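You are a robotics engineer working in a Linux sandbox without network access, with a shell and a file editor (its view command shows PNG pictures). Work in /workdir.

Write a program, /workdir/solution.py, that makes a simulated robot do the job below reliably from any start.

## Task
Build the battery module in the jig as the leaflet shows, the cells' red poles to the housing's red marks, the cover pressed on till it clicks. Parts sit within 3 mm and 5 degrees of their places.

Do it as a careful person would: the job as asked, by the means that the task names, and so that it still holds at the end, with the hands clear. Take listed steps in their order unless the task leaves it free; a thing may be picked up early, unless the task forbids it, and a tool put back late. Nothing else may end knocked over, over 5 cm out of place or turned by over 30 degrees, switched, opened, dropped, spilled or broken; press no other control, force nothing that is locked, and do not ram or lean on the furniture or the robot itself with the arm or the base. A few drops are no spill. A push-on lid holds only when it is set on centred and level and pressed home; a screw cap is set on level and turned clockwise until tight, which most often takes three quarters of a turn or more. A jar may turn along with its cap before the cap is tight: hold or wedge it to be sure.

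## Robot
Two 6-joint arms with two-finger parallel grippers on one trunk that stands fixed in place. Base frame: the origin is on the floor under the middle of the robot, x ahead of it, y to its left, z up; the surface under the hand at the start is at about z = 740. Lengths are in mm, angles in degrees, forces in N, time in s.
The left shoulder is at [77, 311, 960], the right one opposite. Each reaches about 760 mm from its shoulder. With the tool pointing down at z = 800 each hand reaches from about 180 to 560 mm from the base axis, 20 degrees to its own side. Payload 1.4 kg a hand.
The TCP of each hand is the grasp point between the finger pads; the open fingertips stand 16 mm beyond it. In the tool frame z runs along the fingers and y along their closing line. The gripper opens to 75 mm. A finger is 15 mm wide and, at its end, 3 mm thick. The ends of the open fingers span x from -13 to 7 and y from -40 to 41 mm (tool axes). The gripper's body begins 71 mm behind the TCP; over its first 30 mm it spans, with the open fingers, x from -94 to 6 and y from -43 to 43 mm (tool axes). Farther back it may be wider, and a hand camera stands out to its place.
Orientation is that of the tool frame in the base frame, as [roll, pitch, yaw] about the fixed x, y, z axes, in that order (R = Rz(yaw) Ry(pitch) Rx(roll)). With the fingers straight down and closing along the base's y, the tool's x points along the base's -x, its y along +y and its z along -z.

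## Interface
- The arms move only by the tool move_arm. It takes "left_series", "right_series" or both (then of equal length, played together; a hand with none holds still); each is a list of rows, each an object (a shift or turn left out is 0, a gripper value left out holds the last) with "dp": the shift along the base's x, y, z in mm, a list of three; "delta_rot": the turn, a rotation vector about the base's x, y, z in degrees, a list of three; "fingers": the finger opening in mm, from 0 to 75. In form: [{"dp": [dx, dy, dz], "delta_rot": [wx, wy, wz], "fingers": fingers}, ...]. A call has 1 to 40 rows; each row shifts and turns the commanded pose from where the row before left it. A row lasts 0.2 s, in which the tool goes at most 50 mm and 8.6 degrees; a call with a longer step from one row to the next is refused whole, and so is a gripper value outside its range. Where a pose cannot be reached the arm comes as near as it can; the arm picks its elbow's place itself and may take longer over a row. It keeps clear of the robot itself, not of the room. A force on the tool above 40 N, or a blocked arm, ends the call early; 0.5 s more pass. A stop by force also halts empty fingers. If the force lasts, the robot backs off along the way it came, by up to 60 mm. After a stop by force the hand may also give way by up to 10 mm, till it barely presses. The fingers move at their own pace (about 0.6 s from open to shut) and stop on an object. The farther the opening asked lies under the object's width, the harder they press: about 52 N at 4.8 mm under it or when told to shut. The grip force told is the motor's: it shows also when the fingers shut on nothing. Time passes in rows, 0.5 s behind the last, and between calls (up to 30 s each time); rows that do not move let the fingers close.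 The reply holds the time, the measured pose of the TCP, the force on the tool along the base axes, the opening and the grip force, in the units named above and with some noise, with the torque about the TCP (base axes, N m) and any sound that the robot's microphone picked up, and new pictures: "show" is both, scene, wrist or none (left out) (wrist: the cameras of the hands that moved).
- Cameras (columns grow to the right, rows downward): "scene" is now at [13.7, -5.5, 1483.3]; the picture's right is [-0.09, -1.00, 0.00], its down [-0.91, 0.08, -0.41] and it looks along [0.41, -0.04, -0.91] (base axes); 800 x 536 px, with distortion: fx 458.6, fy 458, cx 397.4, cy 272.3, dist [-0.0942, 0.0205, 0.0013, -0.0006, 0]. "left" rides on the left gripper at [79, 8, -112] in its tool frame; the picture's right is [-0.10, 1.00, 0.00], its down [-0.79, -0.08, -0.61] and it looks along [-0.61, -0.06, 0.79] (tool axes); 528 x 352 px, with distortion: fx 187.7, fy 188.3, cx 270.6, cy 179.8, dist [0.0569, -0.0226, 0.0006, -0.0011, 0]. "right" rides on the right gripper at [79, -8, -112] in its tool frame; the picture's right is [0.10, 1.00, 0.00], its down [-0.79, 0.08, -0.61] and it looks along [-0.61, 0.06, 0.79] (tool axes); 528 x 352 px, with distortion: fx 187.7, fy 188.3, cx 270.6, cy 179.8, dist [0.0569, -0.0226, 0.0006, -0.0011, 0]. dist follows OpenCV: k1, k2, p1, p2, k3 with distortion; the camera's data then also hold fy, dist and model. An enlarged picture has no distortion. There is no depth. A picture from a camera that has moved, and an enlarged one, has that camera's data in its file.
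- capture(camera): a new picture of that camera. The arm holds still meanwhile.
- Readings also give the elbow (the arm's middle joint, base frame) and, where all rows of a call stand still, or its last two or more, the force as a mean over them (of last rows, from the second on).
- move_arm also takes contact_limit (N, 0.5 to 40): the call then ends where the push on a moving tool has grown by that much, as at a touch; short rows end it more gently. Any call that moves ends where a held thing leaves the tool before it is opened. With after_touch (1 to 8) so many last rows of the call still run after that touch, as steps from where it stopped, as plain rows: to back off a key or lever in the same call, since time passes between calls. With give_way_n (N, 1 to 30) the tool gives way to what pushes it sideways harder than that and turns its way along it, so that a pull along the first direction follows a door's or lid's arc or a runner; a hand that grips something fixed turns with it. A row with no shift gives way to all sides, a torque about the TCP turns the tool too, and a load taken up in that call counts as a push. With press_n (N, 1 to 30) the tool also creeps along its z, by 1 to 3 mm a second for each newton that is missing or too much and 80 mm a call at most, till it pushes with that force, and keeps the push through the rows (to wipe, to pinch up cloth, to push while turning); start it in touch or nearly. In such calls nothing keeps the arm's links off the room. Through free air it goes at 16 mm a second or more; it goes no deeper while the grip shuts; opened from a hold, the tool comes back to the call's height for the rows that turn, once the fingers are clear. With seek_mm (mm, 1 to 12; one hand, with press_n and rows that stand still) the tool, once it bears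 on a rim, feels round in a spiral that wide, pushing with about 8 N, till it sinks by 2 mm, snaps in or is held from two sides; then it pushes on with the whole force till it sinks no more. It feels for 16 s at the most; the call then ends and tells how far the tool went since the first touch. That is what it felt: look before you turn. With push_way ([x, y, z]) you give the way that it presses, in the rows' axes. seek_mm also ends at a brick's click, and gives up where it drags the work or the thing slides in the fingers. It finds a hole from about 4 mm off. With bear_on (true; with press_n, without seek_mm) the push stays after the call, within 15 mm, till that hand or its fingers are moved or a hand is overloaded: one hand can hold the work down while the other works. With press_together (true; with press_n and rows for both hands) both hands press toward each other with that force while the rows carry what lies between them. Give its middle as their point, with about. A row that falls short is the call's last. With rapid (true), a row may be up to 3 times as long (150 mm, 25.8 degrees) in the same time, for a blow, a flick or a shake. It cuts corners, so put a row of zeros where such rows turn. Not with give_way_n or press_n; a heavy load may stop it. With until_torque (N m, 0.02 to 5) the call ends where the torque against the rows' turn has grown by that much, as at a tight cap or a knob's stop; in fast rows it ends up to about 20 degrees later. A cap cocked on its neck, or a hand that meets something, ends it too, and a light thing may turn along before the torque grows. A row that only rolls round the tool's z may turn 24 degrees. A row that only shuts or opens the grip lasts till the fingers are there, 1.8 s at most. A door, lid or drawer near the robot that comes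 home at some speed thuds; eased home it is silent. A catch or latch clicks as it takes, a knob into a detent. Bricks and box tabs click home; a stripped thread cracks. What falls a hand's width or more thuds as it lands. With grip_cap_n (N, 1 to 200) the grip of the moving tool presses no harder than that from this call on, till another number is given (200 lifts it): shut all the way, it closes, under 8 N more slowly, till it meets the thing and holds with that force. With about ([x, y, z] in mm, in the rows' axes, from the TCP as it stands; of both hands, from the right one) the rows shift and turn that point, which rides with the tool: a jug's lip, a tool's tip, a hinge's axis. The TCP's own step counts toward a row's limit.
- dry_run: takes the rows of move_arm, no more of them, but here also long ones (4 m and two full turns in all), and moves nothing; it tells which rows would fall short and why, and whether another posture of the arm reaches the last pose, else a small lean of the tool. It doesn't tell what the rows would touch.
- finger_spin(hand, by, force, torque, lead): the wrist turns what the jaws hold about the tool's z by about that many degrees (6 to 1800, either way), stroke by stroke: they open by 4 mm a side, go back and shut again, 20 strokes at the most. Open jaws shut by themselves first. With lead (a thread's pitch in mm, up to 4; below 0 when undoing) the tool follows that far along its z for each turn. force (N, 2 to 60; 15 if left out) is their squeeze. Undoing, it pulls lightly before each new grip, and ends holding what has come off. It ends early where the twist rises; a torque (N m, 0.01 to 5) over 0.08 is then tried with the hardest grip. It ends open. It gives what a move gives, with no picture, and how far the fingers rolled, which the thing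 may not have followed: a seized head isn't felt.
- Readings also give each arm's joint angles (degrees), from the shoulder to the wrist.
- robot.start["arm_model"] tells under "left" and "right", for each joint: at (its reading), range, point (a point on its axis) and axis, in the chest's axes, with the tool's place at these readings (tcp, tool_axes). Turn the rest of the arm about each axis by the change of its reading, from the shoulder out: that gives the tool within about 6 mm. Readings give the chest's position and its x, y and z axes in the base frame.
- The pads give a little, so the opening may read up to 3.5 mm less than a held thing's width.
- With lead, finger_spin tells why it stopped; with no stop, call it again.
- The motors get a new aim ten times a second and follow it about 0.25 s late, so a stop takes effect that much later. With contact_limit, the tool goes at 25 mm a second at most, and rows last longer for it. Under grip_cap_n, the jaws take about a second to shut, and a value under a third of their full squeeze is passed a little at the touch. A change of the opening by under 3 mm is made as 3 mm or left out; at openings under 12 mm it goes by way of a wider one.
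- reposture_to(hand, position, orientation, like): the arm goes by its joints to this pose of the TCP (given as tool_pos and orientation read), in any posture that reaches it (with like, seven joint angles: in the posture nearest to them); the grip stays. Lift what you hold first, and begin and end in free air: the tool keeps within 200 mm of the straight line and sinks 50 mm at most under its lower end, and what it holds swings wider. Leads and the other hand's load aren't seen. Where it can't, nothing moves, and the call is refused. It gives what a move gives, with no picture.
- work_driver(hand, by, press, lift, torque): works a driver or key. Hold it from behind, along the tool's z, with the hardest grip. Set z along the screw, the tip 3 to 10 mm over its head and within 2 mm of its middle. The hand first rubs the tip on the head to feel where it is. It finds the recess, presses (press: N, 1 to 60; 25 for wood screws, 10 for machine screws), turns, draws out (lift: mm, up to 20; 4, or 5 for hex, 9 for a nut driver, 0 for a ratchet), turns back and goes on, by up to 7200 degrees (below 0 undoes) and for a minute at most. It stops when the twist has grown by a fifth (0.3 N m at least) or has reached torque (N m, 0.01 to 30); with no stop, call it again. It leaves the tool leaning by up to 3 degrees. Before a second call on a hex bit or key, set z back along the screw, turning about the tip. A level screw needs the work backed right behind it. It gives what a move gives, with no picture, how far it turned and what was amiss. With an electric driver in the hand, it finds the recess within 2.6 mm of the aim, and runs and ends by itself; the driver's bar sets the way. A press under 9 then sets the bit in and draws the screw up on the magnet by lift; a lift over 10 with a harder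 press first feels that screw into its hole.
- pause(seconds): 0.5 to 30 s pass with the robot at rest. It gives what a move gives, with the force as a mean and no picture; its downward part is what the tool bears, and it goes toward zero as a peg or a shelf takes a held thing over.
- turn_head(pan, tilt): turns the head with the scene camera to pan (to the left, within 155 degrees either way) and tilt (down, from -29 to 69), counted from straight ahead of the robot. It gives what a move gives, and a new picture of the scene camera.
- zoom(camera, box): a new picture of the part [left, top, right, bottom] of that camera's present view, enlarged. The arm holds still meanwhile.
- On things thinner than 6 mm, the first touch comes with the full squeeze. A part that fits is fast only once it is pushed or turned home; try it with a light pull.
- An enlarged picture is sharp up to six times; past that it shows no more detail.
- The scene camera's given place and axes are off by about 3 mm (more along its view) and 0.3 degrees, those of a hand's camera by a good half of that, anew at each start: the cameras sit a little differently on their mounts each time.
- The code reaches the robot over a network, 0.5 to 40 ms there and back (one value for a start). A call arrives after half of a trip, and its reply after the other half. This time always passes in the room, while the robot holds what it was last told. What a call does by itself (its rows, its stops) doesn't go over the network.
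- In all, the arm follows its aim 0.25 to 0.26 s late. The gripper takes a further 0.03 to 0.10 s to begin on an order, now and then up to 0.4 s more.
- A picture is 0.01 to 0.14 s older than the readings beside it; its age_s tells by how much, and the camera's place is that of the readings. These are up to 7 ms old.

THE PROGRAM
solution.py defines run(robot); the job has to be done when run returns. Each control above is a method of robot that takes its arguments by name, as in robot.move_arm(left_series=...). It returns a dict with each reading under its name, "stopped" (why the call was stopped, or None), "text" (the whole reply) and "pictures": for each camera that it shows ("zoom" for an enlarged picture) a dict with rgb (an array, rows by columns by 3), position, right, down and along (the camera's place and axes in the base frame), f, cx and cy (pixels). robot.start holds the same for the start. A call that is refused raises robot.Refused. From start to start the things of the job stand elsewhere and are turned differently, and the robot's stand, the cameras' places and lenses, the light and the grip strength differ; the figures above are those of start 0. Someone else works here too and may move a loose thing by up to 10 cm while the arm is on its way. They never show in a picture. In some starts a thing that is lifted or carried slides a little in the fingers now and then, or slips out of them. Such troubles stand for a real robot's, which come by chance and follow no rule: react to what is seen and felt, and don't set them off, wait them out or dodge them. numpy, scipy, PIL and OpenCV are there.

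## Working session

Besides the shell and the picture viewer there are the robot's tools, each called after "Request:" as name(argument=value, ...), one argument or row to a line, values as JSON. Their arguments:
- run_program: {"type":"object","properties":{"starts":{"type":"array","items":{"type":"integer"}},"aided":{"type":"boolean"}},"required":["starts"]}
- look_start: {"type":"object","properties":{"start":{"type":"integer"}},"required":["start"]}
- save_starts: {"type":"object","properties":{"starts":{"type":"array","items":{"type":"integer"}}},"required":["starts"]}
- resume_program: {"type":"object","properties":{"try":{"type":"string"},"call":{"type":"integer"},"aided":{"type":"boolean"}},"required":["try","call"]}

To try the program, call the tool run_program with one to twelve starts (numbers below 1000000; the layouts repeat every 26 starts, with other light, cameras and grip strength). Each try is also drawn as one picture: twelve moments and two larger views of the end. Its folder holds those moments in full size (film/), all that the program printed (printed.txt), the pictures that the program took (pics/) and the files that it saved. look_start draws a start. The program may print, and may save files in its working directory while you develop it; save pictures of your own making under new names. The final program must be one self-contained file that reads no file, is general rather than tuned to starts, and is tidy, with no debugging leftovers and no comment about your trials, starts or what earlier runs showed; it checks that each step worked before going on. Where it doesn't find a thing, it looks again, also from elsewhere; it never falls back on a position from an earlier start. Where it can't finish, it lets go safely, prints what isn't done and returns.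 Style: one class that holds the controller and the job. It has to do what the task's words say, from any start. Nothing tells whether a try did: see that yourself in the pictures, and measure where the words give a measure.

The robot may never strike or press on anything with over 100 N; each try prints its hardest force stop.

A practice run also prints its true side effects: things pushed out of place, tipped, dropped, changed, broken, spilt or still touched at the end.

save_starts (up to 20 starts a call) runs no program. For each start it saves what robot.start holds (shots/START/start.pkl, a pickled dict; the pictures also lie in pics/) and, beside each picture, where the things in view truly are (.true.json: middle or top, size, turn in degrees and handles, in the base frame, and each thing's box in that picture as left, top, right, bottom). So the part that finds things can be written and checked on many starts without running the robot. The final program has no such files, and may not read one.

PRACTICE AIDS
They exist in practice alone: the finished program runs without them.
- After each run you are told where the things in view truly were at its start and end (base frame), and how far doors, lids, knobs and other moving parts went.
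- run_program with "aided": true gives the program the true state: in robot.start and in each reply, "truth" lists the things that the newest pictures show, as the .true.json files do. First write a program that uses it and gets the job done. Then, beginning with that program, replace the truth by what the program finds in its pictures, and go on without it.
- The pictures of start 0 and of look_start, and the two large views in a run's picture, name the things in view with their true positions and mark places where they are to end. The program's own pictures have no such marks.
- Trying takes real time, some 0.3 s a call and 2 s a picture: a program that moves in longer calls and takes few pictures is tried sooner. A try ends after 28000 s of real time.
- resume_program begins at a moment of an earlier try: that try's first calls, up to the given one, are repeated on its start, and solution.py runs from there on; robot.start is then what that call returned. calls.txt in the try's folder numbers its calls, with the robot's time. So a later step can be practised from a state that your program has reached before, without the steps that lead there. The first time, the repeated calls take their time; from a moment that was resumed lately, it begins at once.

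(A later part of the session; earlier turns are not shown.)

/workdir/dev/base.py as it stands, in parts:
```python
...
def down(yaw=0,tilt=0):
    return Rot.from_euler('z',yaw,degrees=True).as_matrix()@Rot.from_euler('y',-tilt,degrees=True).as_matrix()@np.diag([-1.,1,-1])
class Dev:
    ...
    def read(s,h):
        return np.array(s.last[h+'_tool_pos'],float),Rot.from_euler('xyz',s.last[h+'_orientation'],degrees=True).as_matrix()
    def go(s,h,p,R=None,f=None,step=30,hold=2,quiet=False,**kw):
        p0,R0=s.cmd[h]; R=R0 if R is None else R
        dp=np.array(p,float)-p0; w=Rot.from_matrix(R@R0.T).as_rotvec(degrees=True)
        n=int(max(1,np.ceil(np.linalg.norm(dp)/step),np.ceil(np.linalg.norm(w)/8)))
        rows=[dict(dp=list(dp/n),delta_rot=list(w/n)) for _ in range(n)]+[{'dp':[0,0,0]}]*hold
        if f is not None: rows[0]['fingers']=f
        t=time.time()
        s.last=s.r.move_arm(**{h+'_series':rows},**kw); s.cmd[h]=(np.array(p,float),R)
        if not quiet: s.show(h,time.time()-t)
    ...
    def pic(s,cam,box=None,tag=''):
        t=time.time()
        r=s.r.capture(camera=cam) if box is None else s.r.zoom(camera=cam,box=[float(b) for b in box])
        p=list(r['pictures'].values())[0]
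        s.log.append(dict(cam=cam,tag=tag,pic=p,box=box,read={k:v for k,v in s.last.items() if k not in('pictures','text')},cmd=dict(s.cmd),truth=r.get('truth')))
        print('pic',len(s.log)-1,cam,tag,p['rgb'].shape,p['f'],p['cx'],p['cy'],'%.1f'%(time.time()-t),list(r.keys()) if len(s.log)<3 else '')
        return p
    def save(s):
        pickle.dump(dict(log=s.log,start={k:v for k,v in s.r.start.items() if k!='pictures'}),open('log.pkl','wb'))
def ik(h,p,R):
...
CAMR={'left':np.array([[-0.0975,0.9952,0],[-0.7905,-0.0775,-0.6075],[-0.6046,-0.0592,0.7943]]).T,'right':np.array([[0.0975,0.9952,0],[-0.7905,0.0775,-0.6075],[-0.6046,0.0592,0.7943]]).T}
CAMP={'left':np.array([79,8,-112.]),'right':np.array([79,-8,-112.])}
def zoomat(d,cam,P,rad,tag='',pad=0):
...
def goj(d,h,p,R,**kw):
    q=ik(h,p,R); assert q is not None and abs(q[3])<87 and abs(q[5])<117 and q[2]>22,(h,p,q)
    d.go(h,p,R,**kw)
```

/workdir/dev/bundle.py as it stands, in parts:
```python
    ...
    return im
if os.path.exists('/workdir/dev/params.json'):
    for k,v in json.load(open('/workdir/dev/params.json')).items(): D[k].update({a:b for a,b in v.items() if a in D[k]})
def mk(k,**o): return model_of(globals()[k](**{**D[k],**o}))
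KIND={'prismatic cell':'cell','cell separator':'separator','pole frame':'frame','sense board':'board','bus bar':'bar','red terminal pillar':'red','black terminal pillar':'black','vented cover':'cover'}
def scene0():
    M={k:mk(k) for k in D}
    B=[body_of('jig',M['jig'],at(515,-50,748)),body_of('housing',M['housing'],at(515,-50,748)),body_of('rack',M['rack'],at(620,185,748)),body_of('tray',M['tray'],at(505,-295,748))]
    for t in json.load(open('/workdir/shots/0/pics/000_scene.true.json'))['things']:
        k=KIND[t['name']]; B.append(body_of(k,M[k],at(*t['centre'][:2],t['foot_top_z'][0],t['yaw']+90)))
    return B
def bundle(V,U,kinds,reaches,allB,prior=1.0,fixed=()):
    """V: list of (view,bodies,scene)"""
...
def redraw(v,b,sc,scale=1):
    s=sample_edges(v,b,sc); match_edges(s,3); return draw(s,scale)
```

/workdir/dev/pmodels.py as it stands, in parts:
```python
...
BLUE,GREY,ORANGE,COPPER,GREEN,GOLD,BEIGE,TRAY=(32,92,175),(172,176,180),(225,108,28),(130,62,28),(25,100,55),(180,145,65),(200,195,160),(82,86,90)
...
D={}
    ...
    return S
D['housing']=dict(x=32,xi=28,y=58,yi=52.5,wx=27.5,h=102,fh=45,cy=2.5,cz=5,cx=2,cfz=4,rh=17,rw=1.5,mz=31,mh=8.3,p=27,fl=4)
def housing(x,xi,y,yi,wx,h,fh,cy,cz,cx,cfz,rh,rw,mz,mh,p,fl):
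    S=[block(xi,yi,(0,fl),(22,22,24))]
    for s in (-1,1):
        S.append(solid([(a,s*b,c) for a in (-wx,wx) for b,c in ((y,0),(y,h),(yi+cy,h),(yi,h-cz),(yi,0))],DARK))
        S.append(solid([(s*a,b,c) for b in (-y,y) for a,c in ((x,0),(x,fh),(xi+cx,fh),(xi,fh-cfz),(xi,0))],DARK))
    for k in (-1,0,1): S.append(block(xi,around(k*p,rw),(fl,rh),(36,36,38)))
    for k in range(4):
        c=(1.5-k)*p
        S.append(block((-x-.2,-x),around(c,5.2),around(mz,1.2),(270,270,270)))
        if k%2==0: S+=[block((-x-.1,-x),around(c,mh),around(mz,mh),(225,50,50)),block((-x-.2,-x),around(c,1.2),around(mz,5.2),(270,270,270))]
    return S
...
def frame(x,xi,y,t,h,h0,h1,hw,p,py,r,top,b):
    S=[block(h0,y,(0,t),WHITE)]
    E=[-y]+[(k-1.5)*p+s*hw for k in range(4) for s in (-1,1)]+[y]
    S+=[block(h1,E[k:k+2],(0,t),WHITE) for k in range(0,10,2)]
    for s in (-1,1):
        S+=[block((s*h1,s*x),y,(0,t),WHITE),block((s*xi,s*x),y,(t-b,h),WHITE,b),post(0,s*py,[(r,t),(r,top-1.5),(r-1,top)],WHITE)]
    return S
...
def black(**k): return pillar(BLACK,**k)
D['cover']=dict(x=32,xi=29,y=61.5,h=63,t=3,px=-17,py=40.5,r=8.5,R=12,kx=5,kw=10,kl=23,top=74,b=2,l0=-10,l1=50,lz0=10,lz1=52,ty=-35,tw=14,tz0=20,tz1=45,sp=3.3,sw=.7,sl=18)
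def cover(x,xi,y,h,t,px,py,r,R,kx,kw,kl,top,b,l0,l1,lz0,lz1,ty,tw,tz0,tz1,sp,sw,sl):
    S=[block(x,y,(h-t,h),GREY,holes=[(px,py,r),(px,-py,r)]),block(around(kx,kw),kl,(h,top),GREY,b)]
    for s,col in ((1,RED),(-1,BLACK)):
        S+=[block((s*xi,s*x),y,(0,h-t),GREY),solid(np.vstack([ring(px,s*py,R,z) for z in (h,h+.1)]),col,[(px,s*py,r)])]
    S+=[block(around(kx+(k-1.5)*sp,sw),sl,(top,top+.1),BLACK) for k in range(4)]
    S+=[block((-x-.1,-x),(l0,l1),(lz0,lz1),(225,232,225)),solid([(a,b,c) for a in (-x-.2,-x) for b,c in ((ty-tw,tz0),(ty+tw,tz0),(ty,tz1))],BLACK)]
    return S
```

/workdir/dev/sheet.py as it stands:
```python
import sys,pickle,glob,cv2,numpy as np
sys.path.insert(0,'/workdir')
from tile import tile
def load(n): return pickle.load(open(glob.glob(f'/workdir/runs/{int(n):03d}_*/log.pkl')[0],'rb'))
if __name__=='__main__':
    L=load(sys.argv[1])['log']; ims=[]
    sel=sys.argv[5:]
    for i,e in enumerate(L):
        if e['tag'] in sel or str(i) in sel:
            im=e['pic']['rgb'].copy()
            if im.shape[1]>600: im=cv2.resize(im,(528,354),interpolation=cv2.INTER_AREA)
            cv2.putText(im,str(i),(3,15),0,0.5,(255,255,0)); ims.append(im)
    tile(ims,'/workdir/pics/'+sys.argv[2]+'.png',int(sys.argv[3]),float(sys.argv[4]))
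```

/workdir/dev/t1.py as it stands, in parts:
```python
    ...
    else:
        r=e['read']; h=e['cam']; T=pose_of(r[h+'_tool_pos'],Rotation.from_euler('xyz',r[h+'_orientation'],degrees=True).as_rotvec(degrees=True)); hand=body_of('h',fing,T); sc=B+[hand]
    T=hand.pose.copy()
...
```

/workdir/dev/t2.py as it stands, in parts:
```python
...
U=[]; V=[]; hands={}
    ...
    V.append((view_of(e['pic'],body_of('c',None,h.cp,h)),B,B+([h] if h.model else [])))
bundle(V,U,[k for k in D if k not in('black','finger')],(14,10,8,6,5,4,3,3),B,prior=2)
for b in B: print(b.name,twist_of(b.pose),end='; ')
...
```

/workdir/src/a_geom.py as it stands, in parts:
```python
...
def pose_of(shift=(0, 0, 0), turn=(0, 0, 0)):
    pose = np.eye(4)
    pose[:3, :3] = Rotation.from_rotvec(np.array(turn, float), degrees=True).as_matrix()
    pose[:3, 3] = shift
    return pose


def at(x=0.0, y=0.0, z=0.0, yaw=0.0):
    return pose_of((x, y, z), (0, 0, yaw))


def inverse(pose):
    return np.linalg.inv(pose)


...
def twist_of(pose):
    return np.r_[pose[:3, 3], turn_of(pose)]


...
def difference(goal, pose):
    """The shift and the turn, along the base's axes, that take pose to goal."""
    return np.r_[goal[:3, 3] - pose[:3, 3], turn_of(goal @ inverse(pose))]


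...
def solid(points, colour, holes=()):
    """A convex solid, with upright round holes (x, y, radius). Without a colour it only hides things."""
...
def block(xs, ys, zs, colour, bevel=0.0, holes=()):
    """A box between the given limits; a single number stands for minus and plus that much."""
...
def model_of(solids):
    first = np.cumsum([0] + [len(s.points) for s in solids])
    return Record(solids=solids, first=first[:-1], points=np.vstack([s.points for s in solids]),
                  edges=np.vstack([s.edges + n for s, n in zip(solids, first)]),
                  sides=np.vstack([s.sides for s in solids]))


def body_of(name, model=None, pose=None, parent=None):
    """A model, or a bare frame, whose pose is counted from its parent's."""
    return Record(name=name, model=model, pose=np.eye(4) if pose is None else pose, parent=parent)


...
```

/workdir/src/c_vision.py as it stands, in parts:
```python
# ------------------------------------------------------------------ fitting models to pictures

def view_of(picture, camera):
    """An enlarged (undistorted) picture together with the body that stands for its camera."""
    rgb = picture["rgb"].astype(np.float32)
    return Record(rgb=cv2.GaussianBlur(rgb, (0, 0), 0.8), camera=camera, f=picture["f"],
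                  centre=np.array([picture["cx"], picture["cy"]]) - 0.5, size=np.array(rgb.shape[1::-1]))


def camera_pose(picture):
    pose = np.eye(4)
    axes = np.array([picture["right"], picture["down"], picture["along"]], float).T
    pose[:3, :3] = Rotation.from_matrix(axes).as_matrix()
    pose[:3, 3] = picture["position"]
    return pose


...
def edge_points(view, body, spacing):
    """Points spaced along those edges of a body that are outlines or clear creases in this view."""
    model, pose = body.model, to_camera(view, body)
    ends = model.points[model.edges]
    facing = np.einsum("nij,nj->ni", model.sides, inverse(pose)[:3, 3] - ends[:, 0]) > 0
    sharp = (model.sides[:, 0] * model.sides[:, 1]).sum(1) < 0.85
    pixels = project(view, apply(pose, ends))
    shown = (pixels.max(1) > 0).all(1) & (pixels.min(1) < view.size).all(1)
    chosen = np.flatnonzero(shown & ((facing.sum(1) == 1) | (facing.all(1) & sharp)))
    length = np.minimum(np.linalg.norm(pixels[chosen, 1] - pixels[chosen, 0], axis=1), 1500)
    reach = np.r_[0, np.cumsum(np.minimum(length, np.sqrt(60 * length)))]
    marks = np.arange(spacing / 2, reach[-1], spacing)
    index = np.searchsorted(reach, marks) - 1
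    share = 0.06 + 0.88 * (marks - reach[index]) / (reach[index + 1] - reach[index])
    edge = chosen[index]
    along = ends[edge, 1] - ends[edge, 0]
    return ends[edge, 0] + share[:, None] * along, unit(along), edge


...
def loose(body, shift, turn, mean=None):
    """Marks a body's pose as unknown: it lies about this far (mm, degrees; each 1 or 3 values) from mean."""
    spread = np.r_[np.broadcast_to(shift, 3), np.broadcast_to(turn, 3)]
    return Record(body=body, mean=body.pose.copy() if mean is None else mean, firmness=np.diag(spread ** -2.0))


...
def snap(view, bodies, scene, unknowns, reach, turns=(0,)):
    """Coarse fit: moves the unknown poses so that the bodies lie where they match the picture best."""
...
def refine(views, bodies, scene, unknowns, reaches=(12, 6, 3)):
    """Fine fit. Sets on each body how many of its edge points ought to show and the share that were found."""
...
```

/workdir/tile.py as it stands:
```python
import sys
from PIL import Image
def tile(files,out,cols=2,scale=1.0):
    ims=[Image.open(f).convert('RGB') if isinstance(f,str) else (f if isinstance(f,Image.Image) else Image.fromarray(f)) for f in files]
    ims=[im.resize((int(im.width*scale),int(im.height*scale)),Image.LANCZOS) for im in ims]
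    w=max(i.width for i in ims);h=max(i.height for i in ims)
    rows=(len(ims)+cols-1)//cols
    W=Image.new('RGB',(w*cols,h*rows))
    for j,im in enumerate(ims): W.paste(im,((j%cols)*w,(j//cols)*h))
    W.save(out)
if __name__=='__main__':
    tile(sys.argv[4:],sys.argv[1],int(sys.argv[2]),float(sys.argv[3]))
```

View /workdir/pics/a.png

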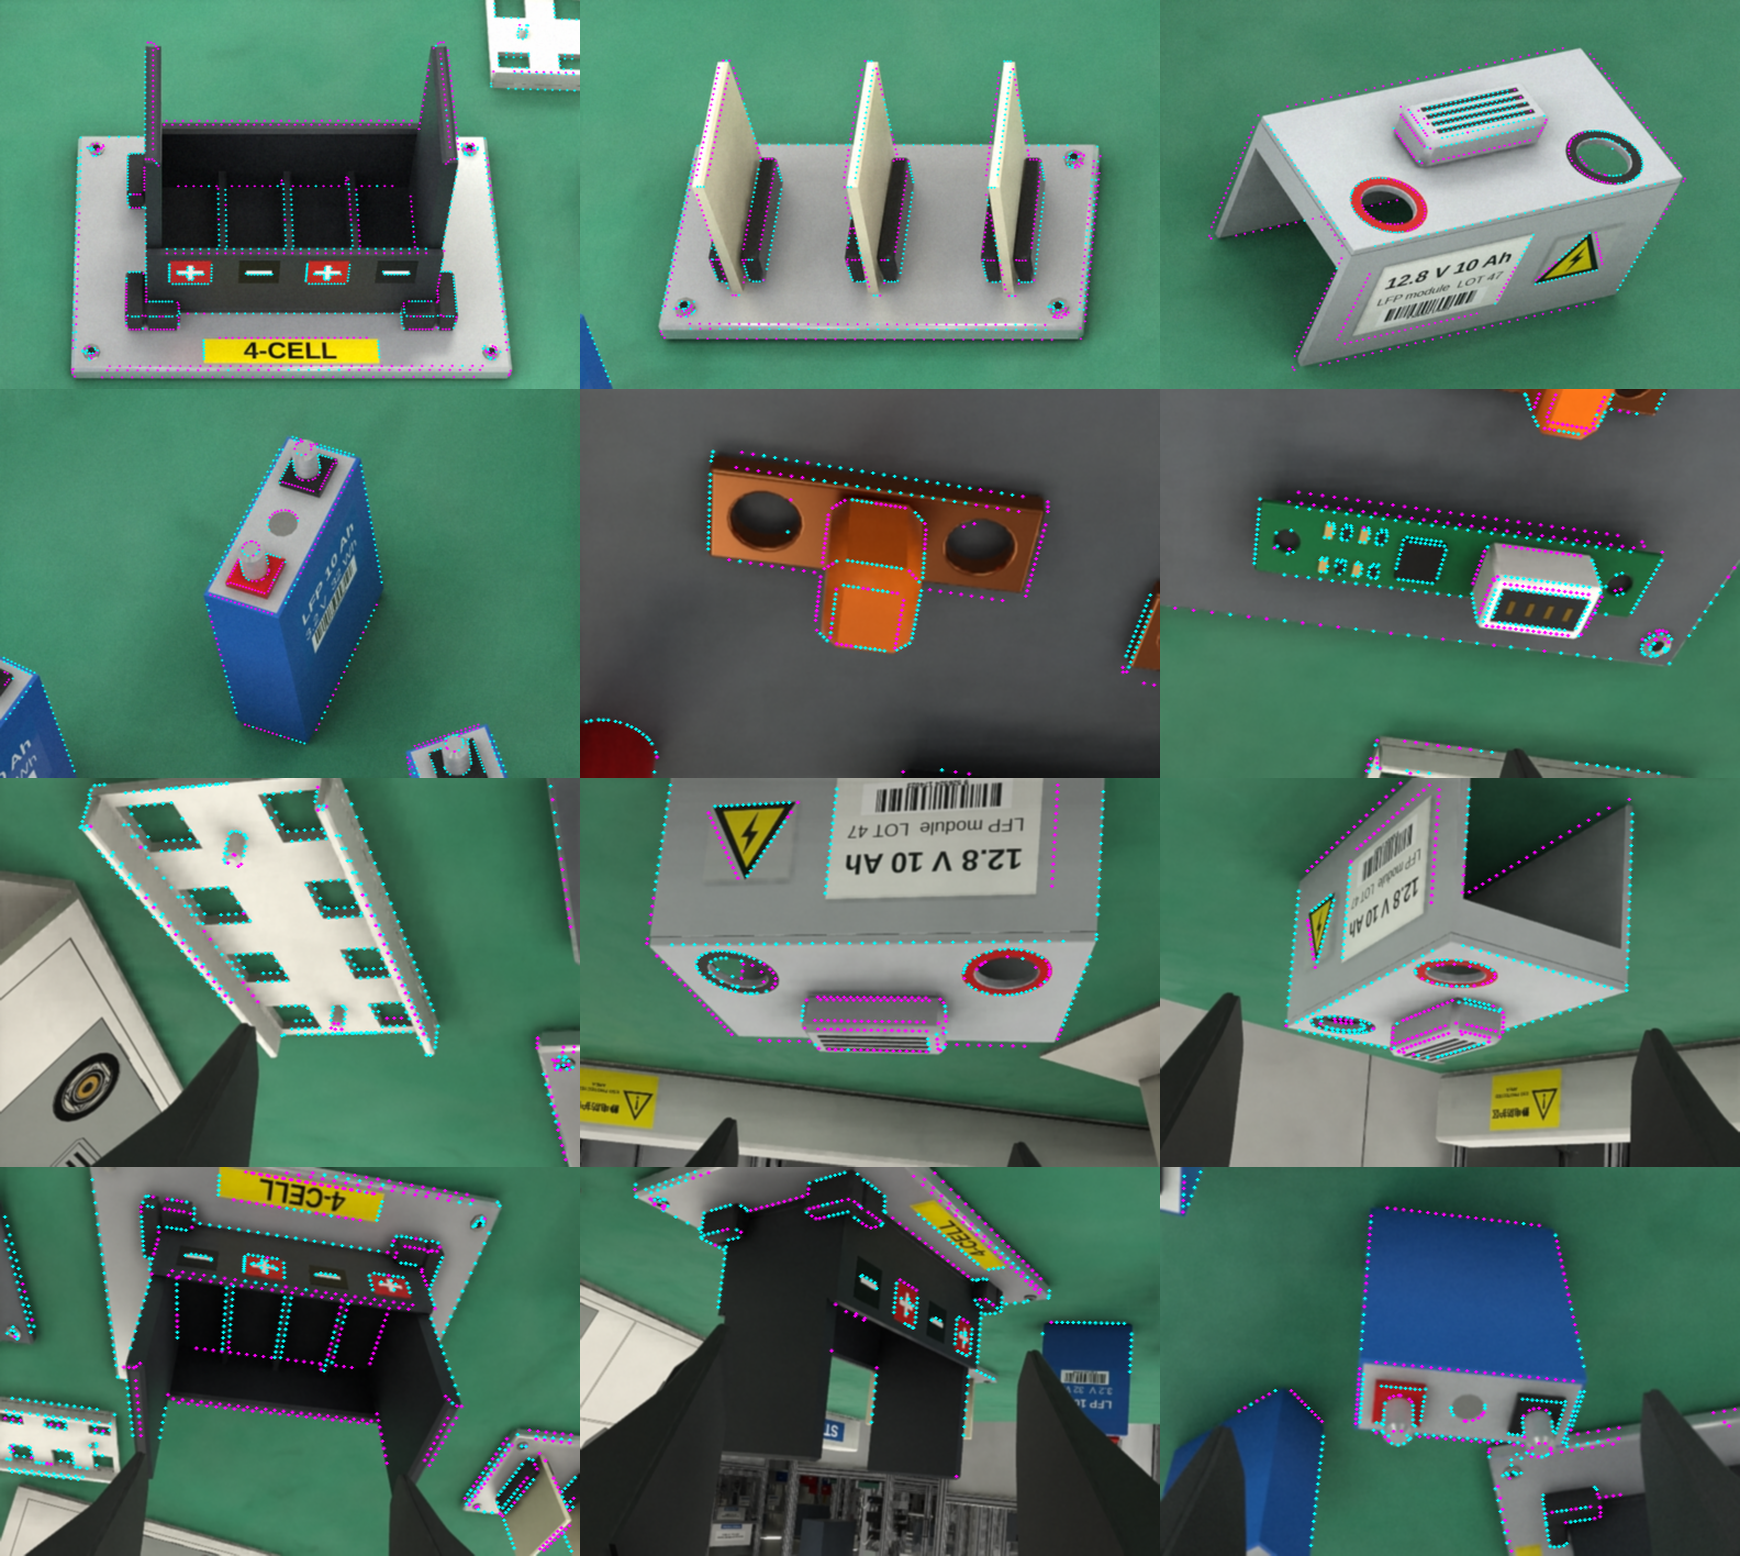

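```bash
cd /workdir; sed -i 's/def mk(k,\*\*o)/def mk(k,\/,**o)/' dev/bundle.py; sed -i 's/.sum(1) < 0.85/.sum(1) < 0.35/' src/c_vision.py; sed -i 's/l1=50,lz0=10/l1=46,lz0=16/; s/kl=23/kl=22/' dev/pmodels.py; time python3 dev/t2.py
```

```text
14 0.7737668544120156
10 0.8059688429896726
8 0.8133398812446985
6 0.8176134574731255
5 0.8224812131575395
4 0.8241614962683212
3 0.824758914554833
3 0.824675905230219
jig x=57.92 y=87.89 b=1.60 l0=-54.73 l1=-43.98 ly=34.84 sx=49.93 sy=79.98 sh=1.26 bx0=33.02 bx1=40.36 by0=59.09 by1=66.44 bh=11.74 bb=1.08 bl=18.61 bm=44.88
housing x=32.00 xi=28.31? y=57.94 yi=51.92 wx=27.41 h=100.27 fh=43.79 cy=2.50? cz=-0.04 cx=0.43? cfz=5.19? rh=15.45? rw=1.40 mz=31.54 mh=8.15 p=27.00 fl=5.39?
cell x=27.07 y=11.02 h=71.19 lx=26.06 ly=10.06 lh=0.58 px=17.04 pw=5.92 ph=3.17 r=3.35 r2=1.56? c=1.08? top=85.16? vr=3.98
separator x=26.57 y=1.80 h=56.96
rack x=40.23? y=69.96 b=1.63? sx=31.98 sy=61.91 sh=1.61 p=44.91 bx=22.10 b0=2.24 b1=8.25 bh=14.23 bb=1.31
tray x=51.78 y=114.94 b=1.49 sx=44.05 sy=107.04 sh=1.47 rx=22.27 ry=48.91 rw=5.56 rl=38.47 rh=9.42
frame x=28.09 xi=25.15 y=50.99 t=2.89 h=12.02 h0=10.09 h1=23.92 hw=6.93 p=26.98 py=35.97 r=1.96 top=10.15 b=0.78
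board x=7.59 y=41.87 t=1.19 py=36.17? r=2.70? cx=6.50 c0=5.09 c1=27.17 top=13.31 b=0.85 ix=3.97 iy=8.98 k0=-3.38 k1=-12.44 kx=4.43 kh=1.30 s0=-20.48 sp=3.60 sx=3.98
bar x=6.69 y=20.39 t=2.70 r=4.31 py=13.52 kx=6.81 ky=5.54 top=18.03 b=2.05 k0=2.92
red r=6.79 r2=4.98 c=1.82 h=33.29 g=4.05 k=2.01
cover x=32.11 xi=28.87 y=61.53 h=60.97 t=-0.02 px=-16.83 py=40.56 r=9.13 R=12.62 kx=4.12 kw=10.05 kl=22.93 top=74.00 b=1.90 l0=-10.08 l1=45.96 lz0=11.82 lz1=47.79 ty=-34.15 tw=12.51 tz0=18.35 tz1=41.48? sp=3.51 sw=0.87 sl=18.08
jig [515.14 -50.14 747.98  -0.    -0.    -0.01]; housing [515.14 -50.13 748.03   0.    -0.     0.01]; rack [619.86 184.7  747.99   0.     0.     0.  ]; tray [ 505.03 -295.1   747.99   -0.     -0.      0.01]; cell [518.81 278.08 740.    -0.    -0.   -25.99]; cell [395.23 202.02 740.     0.     0.   -26.9 ]; cell [371.05  62.16 740.     0.     0.    21.33]; cell [460.74 120.17 740.     0.    -0.   -19.39]; separator [620.03 229.94 748.03  -1.87  -0.    -0.03]; separator [619.93 184.6  748.02   1.79  -0.     0.04]; separator [619.99 139.67 748.03   1.84  -0.     0.03]; frame [ 630.35 -195.92  739.99   -0.     -0.     -2.29]; board [ 529.1  -245.15  755.26   -0.     -0.      0.18]; bar [ 490.07 -236.76  748.     -0.     -0.     -0.6 ]; bar [ 478.96 -295.04  748.02   -0.     -0.     -0.09]; bar [ 481.7  -361.23  748.01    0.     -0.     -3.25]; red [ 528.98 -330.04  747.98   -0.      0.     -0.01]; black [ 528.96 -380.05  747.99    0.      0.      0.  ]; cover [ 692.83 -405.98  740.01    0.      0.     15.62]; 
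('scene', 1.2) [ 0.53 -0.16  1.65  0.07  0.17  0.04] None
('right', 6.3) [-1.51 -0.78  2.6   0.93 -1.45  2.11] [1.5, 32.7, 0.0, 102.5, 25.3, 90.0, 0.9]
('right', 8.2) [-2.74 -0.53  3.98 -0.35 -1.31  2.31] [1.7, 20.5, 0.0, 142.3, -26.7, 90.5, 1.0]
('right', 10.1) [-0.8  -2.05  1.83  1.03 -1.16  1.93] [3.5, 49.7, 0.0, 71.5, 43.2, 90.8, 2.8]
('right', 13.4) [ 1.07  0.87  0.66  1.63 -1.55  1.82] [0.7, 49.0, 0.0, 71.0, 58.0, 80.8, -78.3]
('right', 15.3) [ 0.93 -1.57  2.88  1.18 -2.23  1.81] [3.3, 54.3, 0.0, 64.1, 49.1, 63.5, -64.4]
('right', 18.1) [-2.05 -1.5   2.27  0.14 -0.94  2.41] [11.8, 48.1, 0.0, 79.5, 18.2, 96.1, 8.9]
('right', 19.5) [-2.98 -1.81  1.88 -0.58 -0.84  2.36] [13.7, 35.1, 0.0, 107.6, -10.8, 99.8, 9.0]
('right', 23.0) [-3.46 -2.71  4.14 -0.49 -1.51  2.07] [-12.4, 39.1, 0.0, 91.4, 4.6, 81.8, -8.4]
('right', 24.6) [-3.6  -3.81  3.99 -0.48 -1.54  2.16] [-11.1, 51.0, 0.0, 67.6, 16.1, 81.9, -8.3]
('right', 27.0) [-2.85  0.89  0.86  0.58  0.18  2.27] [6.6, 45.9, 0.0, 76.1, 28.3, 125.5, 46.0]
('right', 32.7) [ 1.3  -0.12  1.32  1.52 -1.85  1.55] [15.6, 39.1, 0.0, 74.0, 59.2, 66.7, -72.3]
('right', 34.5) [ 0.12  2.43  0.2   1.5  -1.34  2.09] [27.6, 49.2, 0.0, 51.4, 69.3, 72.0, -61.5]
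('right', 37.8) [-0.78 -0.14 -0.19  1.05 -0.46  2.04] [29.0, 50.4, 0.0, 49.3, 66.6, 96.3, 27.5]
('right', 39.2) [-2.41  1.84 -1.14  0.97 -0.31  2.19] [33.0, 35.7, 0.0, 75.1, 57.1, 97.2, 31.4]
('right', 43.4) [-1.02 -1.24  3.55  0.32 -2.25  2.13] [15.1, 17.4, 0.0, 130.1, -6.3, 66.5, -25.9]
('left', 50.0) [ 0.78 -1.21  1.66 -2.63 -0.04  2.73] [23.3, 40.5, 0.0, 73.5, 56.7, 93.5, 22.3]
('left', 53.6) [-4.08 -1.08 -0.35 -1.69  0.77  2.96] [22.5, 37.9, 0.0, 78.5, 61.1, 80.7, -76.6]
('left', 58.9) [-0.04 -0.96  3.25 -3.5  -0.34  1.12] [13.9, 42.4, 0.0, 75.4, 27.5, 98.3, 12.0]
('left', 62.1) [-3.49  2.5   4.05 -1.98  1.76  1.7 ] [21.5, 37.0, 0.0, 77.6, 40.9, 57.4, -50.4]
('left', 64.3) [-6.   -1.55 -2.83 -1.54  1.12  2.97] [49.0, 44.2, 0.0, 57.0, 78.2, 89.5, -41.6]
real	0m27.646s
user	0m35.002s
sys	0m0.314s
```

```bash
cd /workdir; cat > dev/t3.py <<'EOF'
from bundle import *
L=load(6)['log']
def crop(i,x,y,w=100,g=.5):
    im=L[i]['pic']['rgb']; h=w*3//4
    c=cv2.getRectSubPix(im,(w,h),(x,y)); c=cv2.resize(c,(400,300),interpolation=cv2.INTER_CUBIC)
    return np.clip((c/255.)**g*(400 if g<1 else 255),0,255).astype(np.uint8)
tile([crop(33,405,210),crop(35,225,262),crop(35,345,278),crop(35,235,125),crop(35,135,138),crop(32,345,115),crop(1,680,240),crop(33,250,170,140),crop(30,350,100,300,1),crop(7,365,265,100,1),crop(26,148,150,60,1),crop(1,440,270,100)],'/workdir/pics/a.png',4,1)
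EOF
python3 dev/t3.py
```

```text
(no output)
```

View /workdir/pics/a.png

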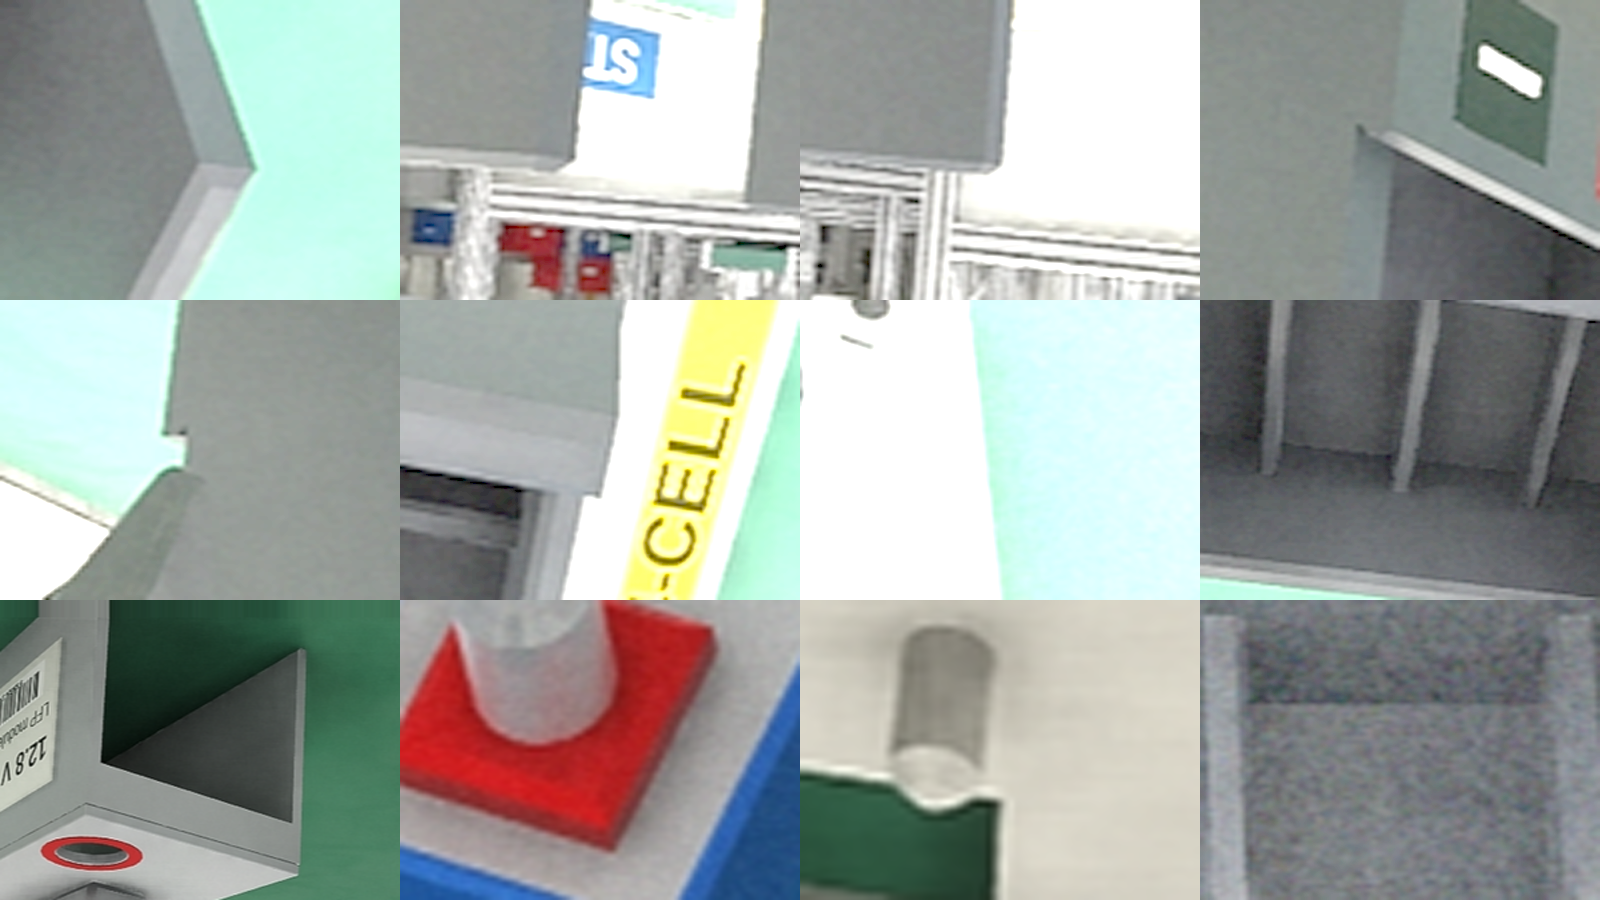

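```bash
cd /workdir; python3 - <<'EOF'
import re,json
s=open('dev/pmodels.py').read()
s=s.replace("p=27,fl=4)","p=27,fl=4,co=2,cyo=2)").replace("mh,p,fl):","mh,p,fl,co,cyo):").replace("((y,0),(y,h),(yi+cy,h)","((y,0),(y,h-co),(y-cyo,h),(yi+cy,h)")
s=s.replace("sw=.7,sl=18)","sw=.7,sl=18,ah=14)").replace("sp,sw,sl):","sp,sw,sl,ah):").replace("S+=[block((s*xi,s*x),y,(0,h-t),GREY),","S+=[block((s*xi,s*x),y,(0,h-t),GREY),block(xi,(s*(y-3),s*y),(h-ah,h-t),GREY),")
s=s.replace("(r,top-1.5),(r-1,top)]","(r,top-1.7),(.3,top)]")
s+='''
D['finger']=dict(zt=16,xt0=-4,xt1=6,t0=3,zk=-8,xk0=-24,xk1=6,t1=6,zb=-52,xb0=-62,xb1=6,t2=24,y0=0,y1=0,y2=3,zm=-30,xm0=-42,tm=13,ym=1)
def finger(zt,xt0,xt1,t0,zk,xk0,xk1,t1,zb,xb0,xb1,t2,y0,y1,y2,zm,xm0,tm,ym,side=1):
    st=[(zt,xt0,xt1,y0,t0),(zk,xk0,xk1,y1,t1),(zm,xm0,(xk1+xb1)/2,ym,tm),(zb,xb0,xb1,y2,t2),(-75,-94,xb1,y2,t2+3)]
    return [solid([(x,side*y,z) for z,a,b,c,d in st[k:k+2] for x in (a,b) for y in (c,d)],(45,45,45) if k<3 else None) for k in range(4)]
D['fingerm']=D['finger']
def fingerm(**k): return finger(side=-1,**k)
'''
open('dev/pmodels.py','w').write(s)
P=json.load(open('dev/params.json'))
P['housing'].update(h=102,cz=3,cy=2,cx=2,cfz=3,fl=4,rh=17); P['cover'].update(t=3); P['tray'].update(rh=7,rx=24,rw=6,ry=50); P['frame'].update(top=11);P['cell'].update(r2=2,c=2)
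json.dump(P,open('dev/params.json','w'))
EOF
sed -i "s/('black','finger')/('black','finger','fingerm')/; s/prior=2)/prior=1,fixed=[('cover','t'),('tray','rh'),('housing','h')])/; s/(14,10,8,6,5,4,3,3)/(10,8,6,5,4,3,3)/" dev/t2.py; python3 dev/t2.py | grep -v "^('"|cut -c1-400
cat > dev/t4.py <<'EOF'
import bundle as bm
from bundle import *
src=open('/workdir/src/c_vision.py').read().replace("< -0.2","< 2"); exec(src,bm.__dict__); from bundle import *
L=load(6)['log']; F=mk('finger'),mk('fingerm'); allB=[]; V=[]; U=[]
def T_(r,h): return pose_of(r[h+'_tool_pos'],Rotation.from_euler('xyz',r[h+'_orientation'],degrees=True).as_rotvec(degrees=True))
def hand(T,w):
    h=body_of('h',None,T); f=[body_of('finger',F[0],at(y=w/2),h),body_of('fingerm',F[1],at(y=-w/2),h)]; allB.extend(f); return h,f
mounts={'left':[],'right':[]}; MU=[]
for i in range(20):
    s=pickle.load(open(f'/workdir/shots/{i}/start.pkl','rb'))
    for k in mounts: mounts[k].append(twist_of(inverse(T_(s,k))@camera_pose(s['pictures'][k])))
for k in mounts: print(k,np.mean(mounts[k],0),np.std(mounts[k],0)); m=np.mean(mounts[k],0); mounts[k]=pose_of(m[:3],m[3:])
own=body_of('c',None,mounts['left']); U.append(loose(own,1,.1))
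for i in range(41,65,4):
    r=L[i]['read']; h,f=hand(T_(r,'left'),r['left_width']); u=loose(h,10,3); U.append(u)
    vs=[view_of(L[j]['pic'],body_of('c',None,camera_pose(L[i]['pic']))) for j in (i,i+1)]
    occ,g=hand(T_(r,'right'),72); om=model_of([solid(p.points,None) for p in F[0].solids]),model_of([solid(p.points,None) for p in F[1].solids])
    g=[body_of('o',m,b.pose,occ) for m,b in zip(om,g)]
    snap(vs[0],f,f+g,[u],50,(-4,-2,0,2,4)); refine(vs,f,f+g,[u],(20,12,8))
    V+=[(v,f,f+g) for v in vs]
    h,f=hand(np.eye(4),r['left_width']); V.append((view_of(L[i+3]['pic'],own),f,f))
for i in range(20):
    s=pickle.load(open(f'/workdir/shots/{i}/start.pkl','rb'))
    for k in mounts:
        p=s['pictures'][k]; K=np.array([[p['f'],0,p['cx']-.5],[0,p['fy'],p['cy']-.5],[0,0,1]]); K2=np.array([[300,0,263.5],[0,300,175.5],[0,0,1.]])
        im=cv2.undistort(p['rgb'],K,p['dist'],None,K2); c=body_of('c',None,mounts[k]); U.append(loose(c,1,.1)); MU.append(U[-1])
        h,f=hand(np.eye(4),s[k+'_width']); V.append((view_of(dict(rgb=im,f=300,cx=264,cy=176),c),f,f))
bundle(V,U,['finger'],(10,8,6,4,3,3),allB,prior=3,fixed=[('finger','zb'),('finger','zm')])
d=np.array([difference(u.body.pose,u.mean) for u in MU]); print(d[::2].mean(0),d[1::2].mean(0),d.std(0),d[0],difference(own.pose,U[0].mean))
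tile([cv2.resize(redraw(*V[i]),(528,354)) for i in (1,2,7,8,10,16)],'/workdir/pics/a.png',3,1.)
EOF
python3 dev/t4.py
```

```text
10 0.8075
8 0.8244486507901572
6 0.8210126913515635
5 0.8195006457167456
4 0.8260175234149079
3 0.8226757955475176
3 0.8165113871635611
jig x=57.94 y=87.93 b=1.59 l0=-54.74 l1=-43.99 ly=34.84 sx=49.96 sy=79.99 sh=1.31 bx0=33.03 bx1=40.38 by0=59.04 by1=66.47 bh=11.80 bb=1.13 bl=18.58 bm=44.87
housing x=32.00 xi=27.74 y=57.84 yi=51.91 wx=27.31 h=102.00 fh=43.89 cy=7.82? cz=1.61 cx=1.66? cfz=1.29? rh=15.62? rw=1.40 mz=31.65 mh=8.15 p=27.02 fl=4.78? co=2.00? cyo=-1.07?
cell x=27.08 y=11.02 h=71.29 lx=26.06 ly=10.06 lh=0.57 px=17.06 pw=5.93 ph=3.16 r=3.36 r2=1.71? c=1.09? top=85.27? vr=3.98
separator x=26.57 y=1.80 h=56.97
rack x=40.20? y=69.98 b=1.68? sx=31.97 sy=61.94 sh=1.51 p=44.92 bx=22.10 b0=2.24 b1=8.24 bh=14.07 bb=1.25
tray x=51.79 y=114.96 b=1.47 sx=44.06 sy=107.08 sh=1.53 rx=22.34 ry=48.97 rw=5.47 rl=38.48 rh=7.00
frame x=28.09 xi=25.14 y=51.01 t=2.89 h=12.03 h0=10.09 h1=23.91 hw=6.93 p=26.99 py=35.98 r=1.97 top=10.60 b=0.80
board x=7.69 y=41.94 t=1.13 py=35.96 r=2.70 cx=6.54 c0=4.97 c1=27.09 top=13.26 b=0.89 ix=3.97 iy=8.99 k0=-3.47 k1=-12.50 kx=4.51 kh=1.28 s0=-20.58 sp=3.61 sx=4.01
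bar x=6.69 y=20.40 t=2.70 r=4.31 py=13.53 kx=6.81 ky=5.54 top=18.04 b=2.05 k0=2.91
red r=6.79 r2=4.96 c=1.83 h=33.32 g=4.05 k=2.01
cover x=32.08 xi=29.00 y=61.53 h=60.99 t=3.00 px=-16.85 py=40.56 r=9.12 R=12.62 kx=4.14 kw=10.02 kl=22.93 top=74.00 b=1.85 l0=-10.12 l1=45.95 lz0=11.75 lz1=47.79 ty=-34.18 tw=12.61 tz0=18.31 tz1=41.31? sp=3.51 sw=0.88 sl=18.10 ah=13.27
jig [515.13 -50.12 747.99   0.    -0.    -0.  ]; housing [515.11 -50.12 748.01   0.    -0.01   0.02]; rack [619.93 184.8  747.99   0.     0.     0.  ]; tray [ 505.02 -295.18  747.99   -0.     -0.      0.02]; cell [518.8  278.16 740.    -0.    -0.   -25.98]; cell [395.21 202.11 740.    -0.     0.   -26.87]; cell [371.05  62.22 740.     0.     0.    21.33]; cell [460.74 120.24 740.     0.    -0.   -
left [  79.14    7.55 -111.57  -28.43  -31.36   91.77] [0.46 0.57 0.22 0.07 0.05 0.07]
right [  78.91   -7.66 -112.01  -30.56  -27.73   81.1 ] [0.34 0.35 0.12 0.08 0.04 0.07]
10 0.7385784160682693
8 0.7665390342480324
6 0.7700714585960488
4 0.7871460388164174
3 0.7976526841990872
3 0.7990598010276594
finger zt=11.33 xt0=-3.11? xt1=7.78? t0=1.63? zk=-12.29? xk0=-21.61? xk1=8.84? t1=4.74? zb=-52.00 xb0=-58.03? xb1=7.56? t2=22.71? y0=-1.13? y1=-1.33? y2=1.54? zm=-30.00 xm0=-36.34? tm=11.69? ym=-0.23?
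[-0.34  0.19 -0.45 -0.01 -0.02  0.02] [ 0.29 -0.11 -1.13 -0.   -0.   -0.01] [1.09 1.04 1.29 0.06 0.02 0.04] [-1.91 -1.01 -0.68  0.1  -0.03 -0.04] [-1.79 -0.94 -1.07  0.15 -0.07 -0.04]
```

```bash
cd /workdir; python3 - <<'EOF'
import json
P=json.load(open('dev/params.json'))
P['housing'].update(h=101.5,cz=1.2,co=1.2,cy=2.9,cyo=2.9,xi=28,cx=1,cfz=.5)
P['finger'].update(y0=0,y1=0,zt=14,xt1=6,xk1=7,t0=2.7,t1=5.8,xt0=-5);P['fingerm']=P['finger']
json.dump(P,open('dev/params.json','w'))
EOF
sed -i "s/('housing','h')/('housing','cy'),('housing','cyo')/" dev/t2.py; python3 dev/t2.py | grep "^housing"|cut -c1-400;  sed -i "s/fixed=\[/fixed=[('finger','y0'),/" dev/t4.py; python3 dev/t4.py | tail -3
```

```text
housing x=32.01 xi=27.76 y=57.94 yi=51.92 wx=27.41 h=101.49? fh=43.64 cy=2.90 cz=1.16? cx=1.13? cfz=1.15? rh=15.45? rw=1.40 mz=31.51 mh=8.14 p=27.00 fl=5.13? co=1.25? cyo=2.90
3 0.7834409080792344
finger zt=14.58 xt0=-5.95? xt1=6.08? t0=2.42 zk=-15.56? xk0=-28.05? xk1=9.16? t1=5.64 zb=-52.00 xb0=-59.26? xb1=8.04? t2=22.28 y0=0.00 y1=-0.09 y2=1.86 zm=-30.00 xm0=-34.66? tm=11.67 ym=-0.43
[-0.27  0.39 -0.43 -0.08 -0.02  0.05] [ 0.36  0.03 -1.1   0.06 -0.01 -0.05] [1.1  1.05 1.31 0.1  0.03 0.06] [-1.81 -0.81 -0.63  0.04 -0.06 -0.01] [-1.71 -0.86 -1.13  0.06 -0.05 -0.04]
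```

View /workdir/pics/a.png

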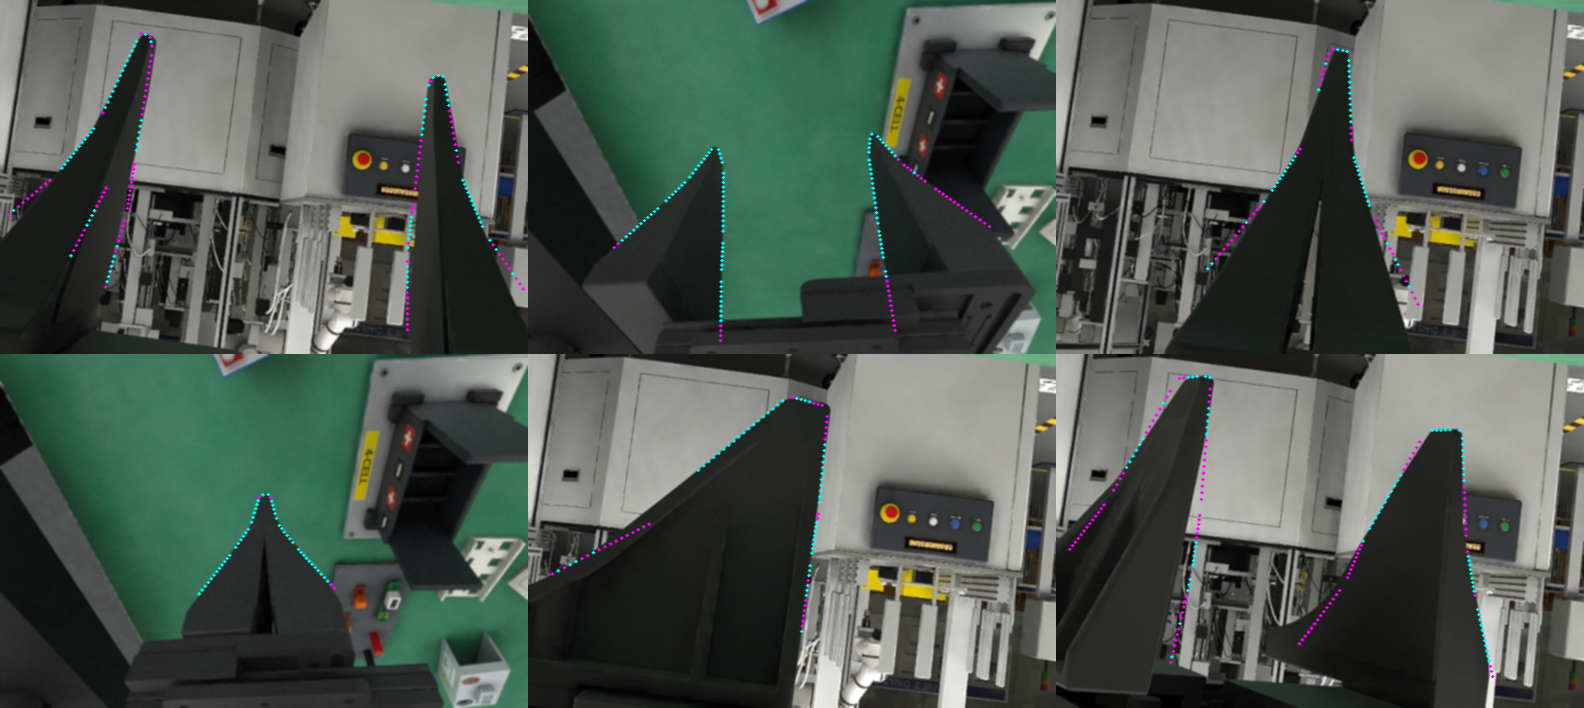

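```bash
cd /workdir; sed -i "s/^        print('pic',len/        if 0: print('pic',len/; s/hold=2,quiet=False/hold=2,quiet=True/" dev/base.py; cat dev/base.py > solution.py; cat >> solution.py <<'EOF'
def run(robot):
    d=Dev(robot); rng=np.random.default_rng(0)
    h='right'
    d.pic(h,[140,90,400,263],'self')
    def pic(tag): zoomat(d,h,[505,-50,780],110,tag,pad=5)
    goj(d,h,[450,-200,920],down(0,25))
    P=np.array([490,-50,885.]); R=down(0,25)
    goj(d,h,P,R); pic('step')
    for ax in range(3):
        for sg in (1,-1):
            for k in range(7):
                p=d.cmd[h][0].copy(); p[ax]+=sg*1.0
                d.go(h,p,hold=0); pic('step')
    for k in range(3):
        d.last=robot.pause(seconds=3); pic('wait')
    for mode in ('plain','dith','dith2','slow'):
        for k in range(8):
            d.go(h,P+rng.normal(size=3)*6,Rot.from_rotvec(rng.normal(size=3)*2,degrees=True).as_matrix()@R,hold=0)
            if mode=='slow':
                d.go(h,P+[0,0,10],R,hold=0); d.go(h,P,R,step=1,hold=0)
            else: d.go(h,P,R,hold=0)
            if mode.startswith('dith'):
                a=np.array([0,1,-.85,.7,-.58,.46,-.36,.26,-.18,.1,0]) 
                v=np.array([3,0.5,3,1,-1,1.]) if mode=='dith' else np.array([3,-1,1.5,.5,-1,1.])
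                rows=[]
                for x in np.diff(a):
                    rows.append(dict(dp=list(x*v[:3]),delta_rot=list(x*v[3:])))
                    if mode=='dith2': rows.append({'dp':[0,0,0]})
                d.last=robot.move_arm(right_series=rows)
            pic(mode)
    n=0
    while n<40:
        p=np.array([rng.uniform(400,540),rng.uniform(-200,-20),rng.uniform(885,940)]); yaw=rng.uniform(-10,100); t=rng.uniform(5,50)
        q=ik(h,p,down(yaw,t))
        if q is None or abs(q[3])>80 or q[2]<38: continue
        v=CAMR[h].T@(down(yaw,t).T@(np.array([505,-50,780])-p)-CAMP[h])
        if abs(v[0]/v[2])>.8 or not -.75<v[1]/v[2]<0: continue
        n+=1; d.go(h,p,down(yaw,t),hold=0); pic('wide')
    d.save()
EOF
cat > dev/t5.py <<'EOF'
from bundle import *
from base import ik
L=load(sys.argv[1])['log']; B=scene0()[:2]
def T_(r,h): return pose_of(r[h+'_tool_pos'],Rotation.from_euler('xyz',r[h+'_orientation'],degrees=True).as_rotvec(degrees=True))
h='right'; hand=body_of('h',None,T_(L[0]['read'],h)); f=[body_of('f',mk('finger'),at(y=37.5),hand),body_of('f',mk('fingerm'),at(y=-37.5),hand)]
cam=body_of('c',None,inverse(hand.pose)@camera_pose(L[0]['pic']),hand); u=loose(cam,1.5,.1); refine([view_of(L[0]['pic'],cam)],f,f,[u]); print(difference(cam.pose,u.mean),np.sqrt(np.diag(u.covariance)))
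out=[]
for e in L[1:]:
    T=T_(e['read'],h); hand.pose=T.copy(); v=view_of(e['pic'],cam); U=[loose(hand,6,3)]
    snap(v,B,B+f,U,v.f*.12,(-3,0,3)); refine([v],B,B+f,U,(20,12,6,3,3))
    C=np.eye(4); C[:3,3],C[:3,:3]=e['cmd'][h]
    Q=[ik(h,X[:3,3],X[:3,:3]) for X in (C,T,hand.pose)]; out.append((e['tag'],C,T,hand.pose.copy(),Q,e['read']))
    if e['tag']!='wide': print(e['tag'],C[:3,3]-[490,-50,885],'read',T[:3,3]-[490,-50,885],'true-read',difference(hand.pose,T),'q-qc',Q[1]-Q[0])
pickle.dump(out,open('/workdir/dev/arm%s.pkl'%sys.argv[1],'wb'))
EOF
```

```text
(no output)
```

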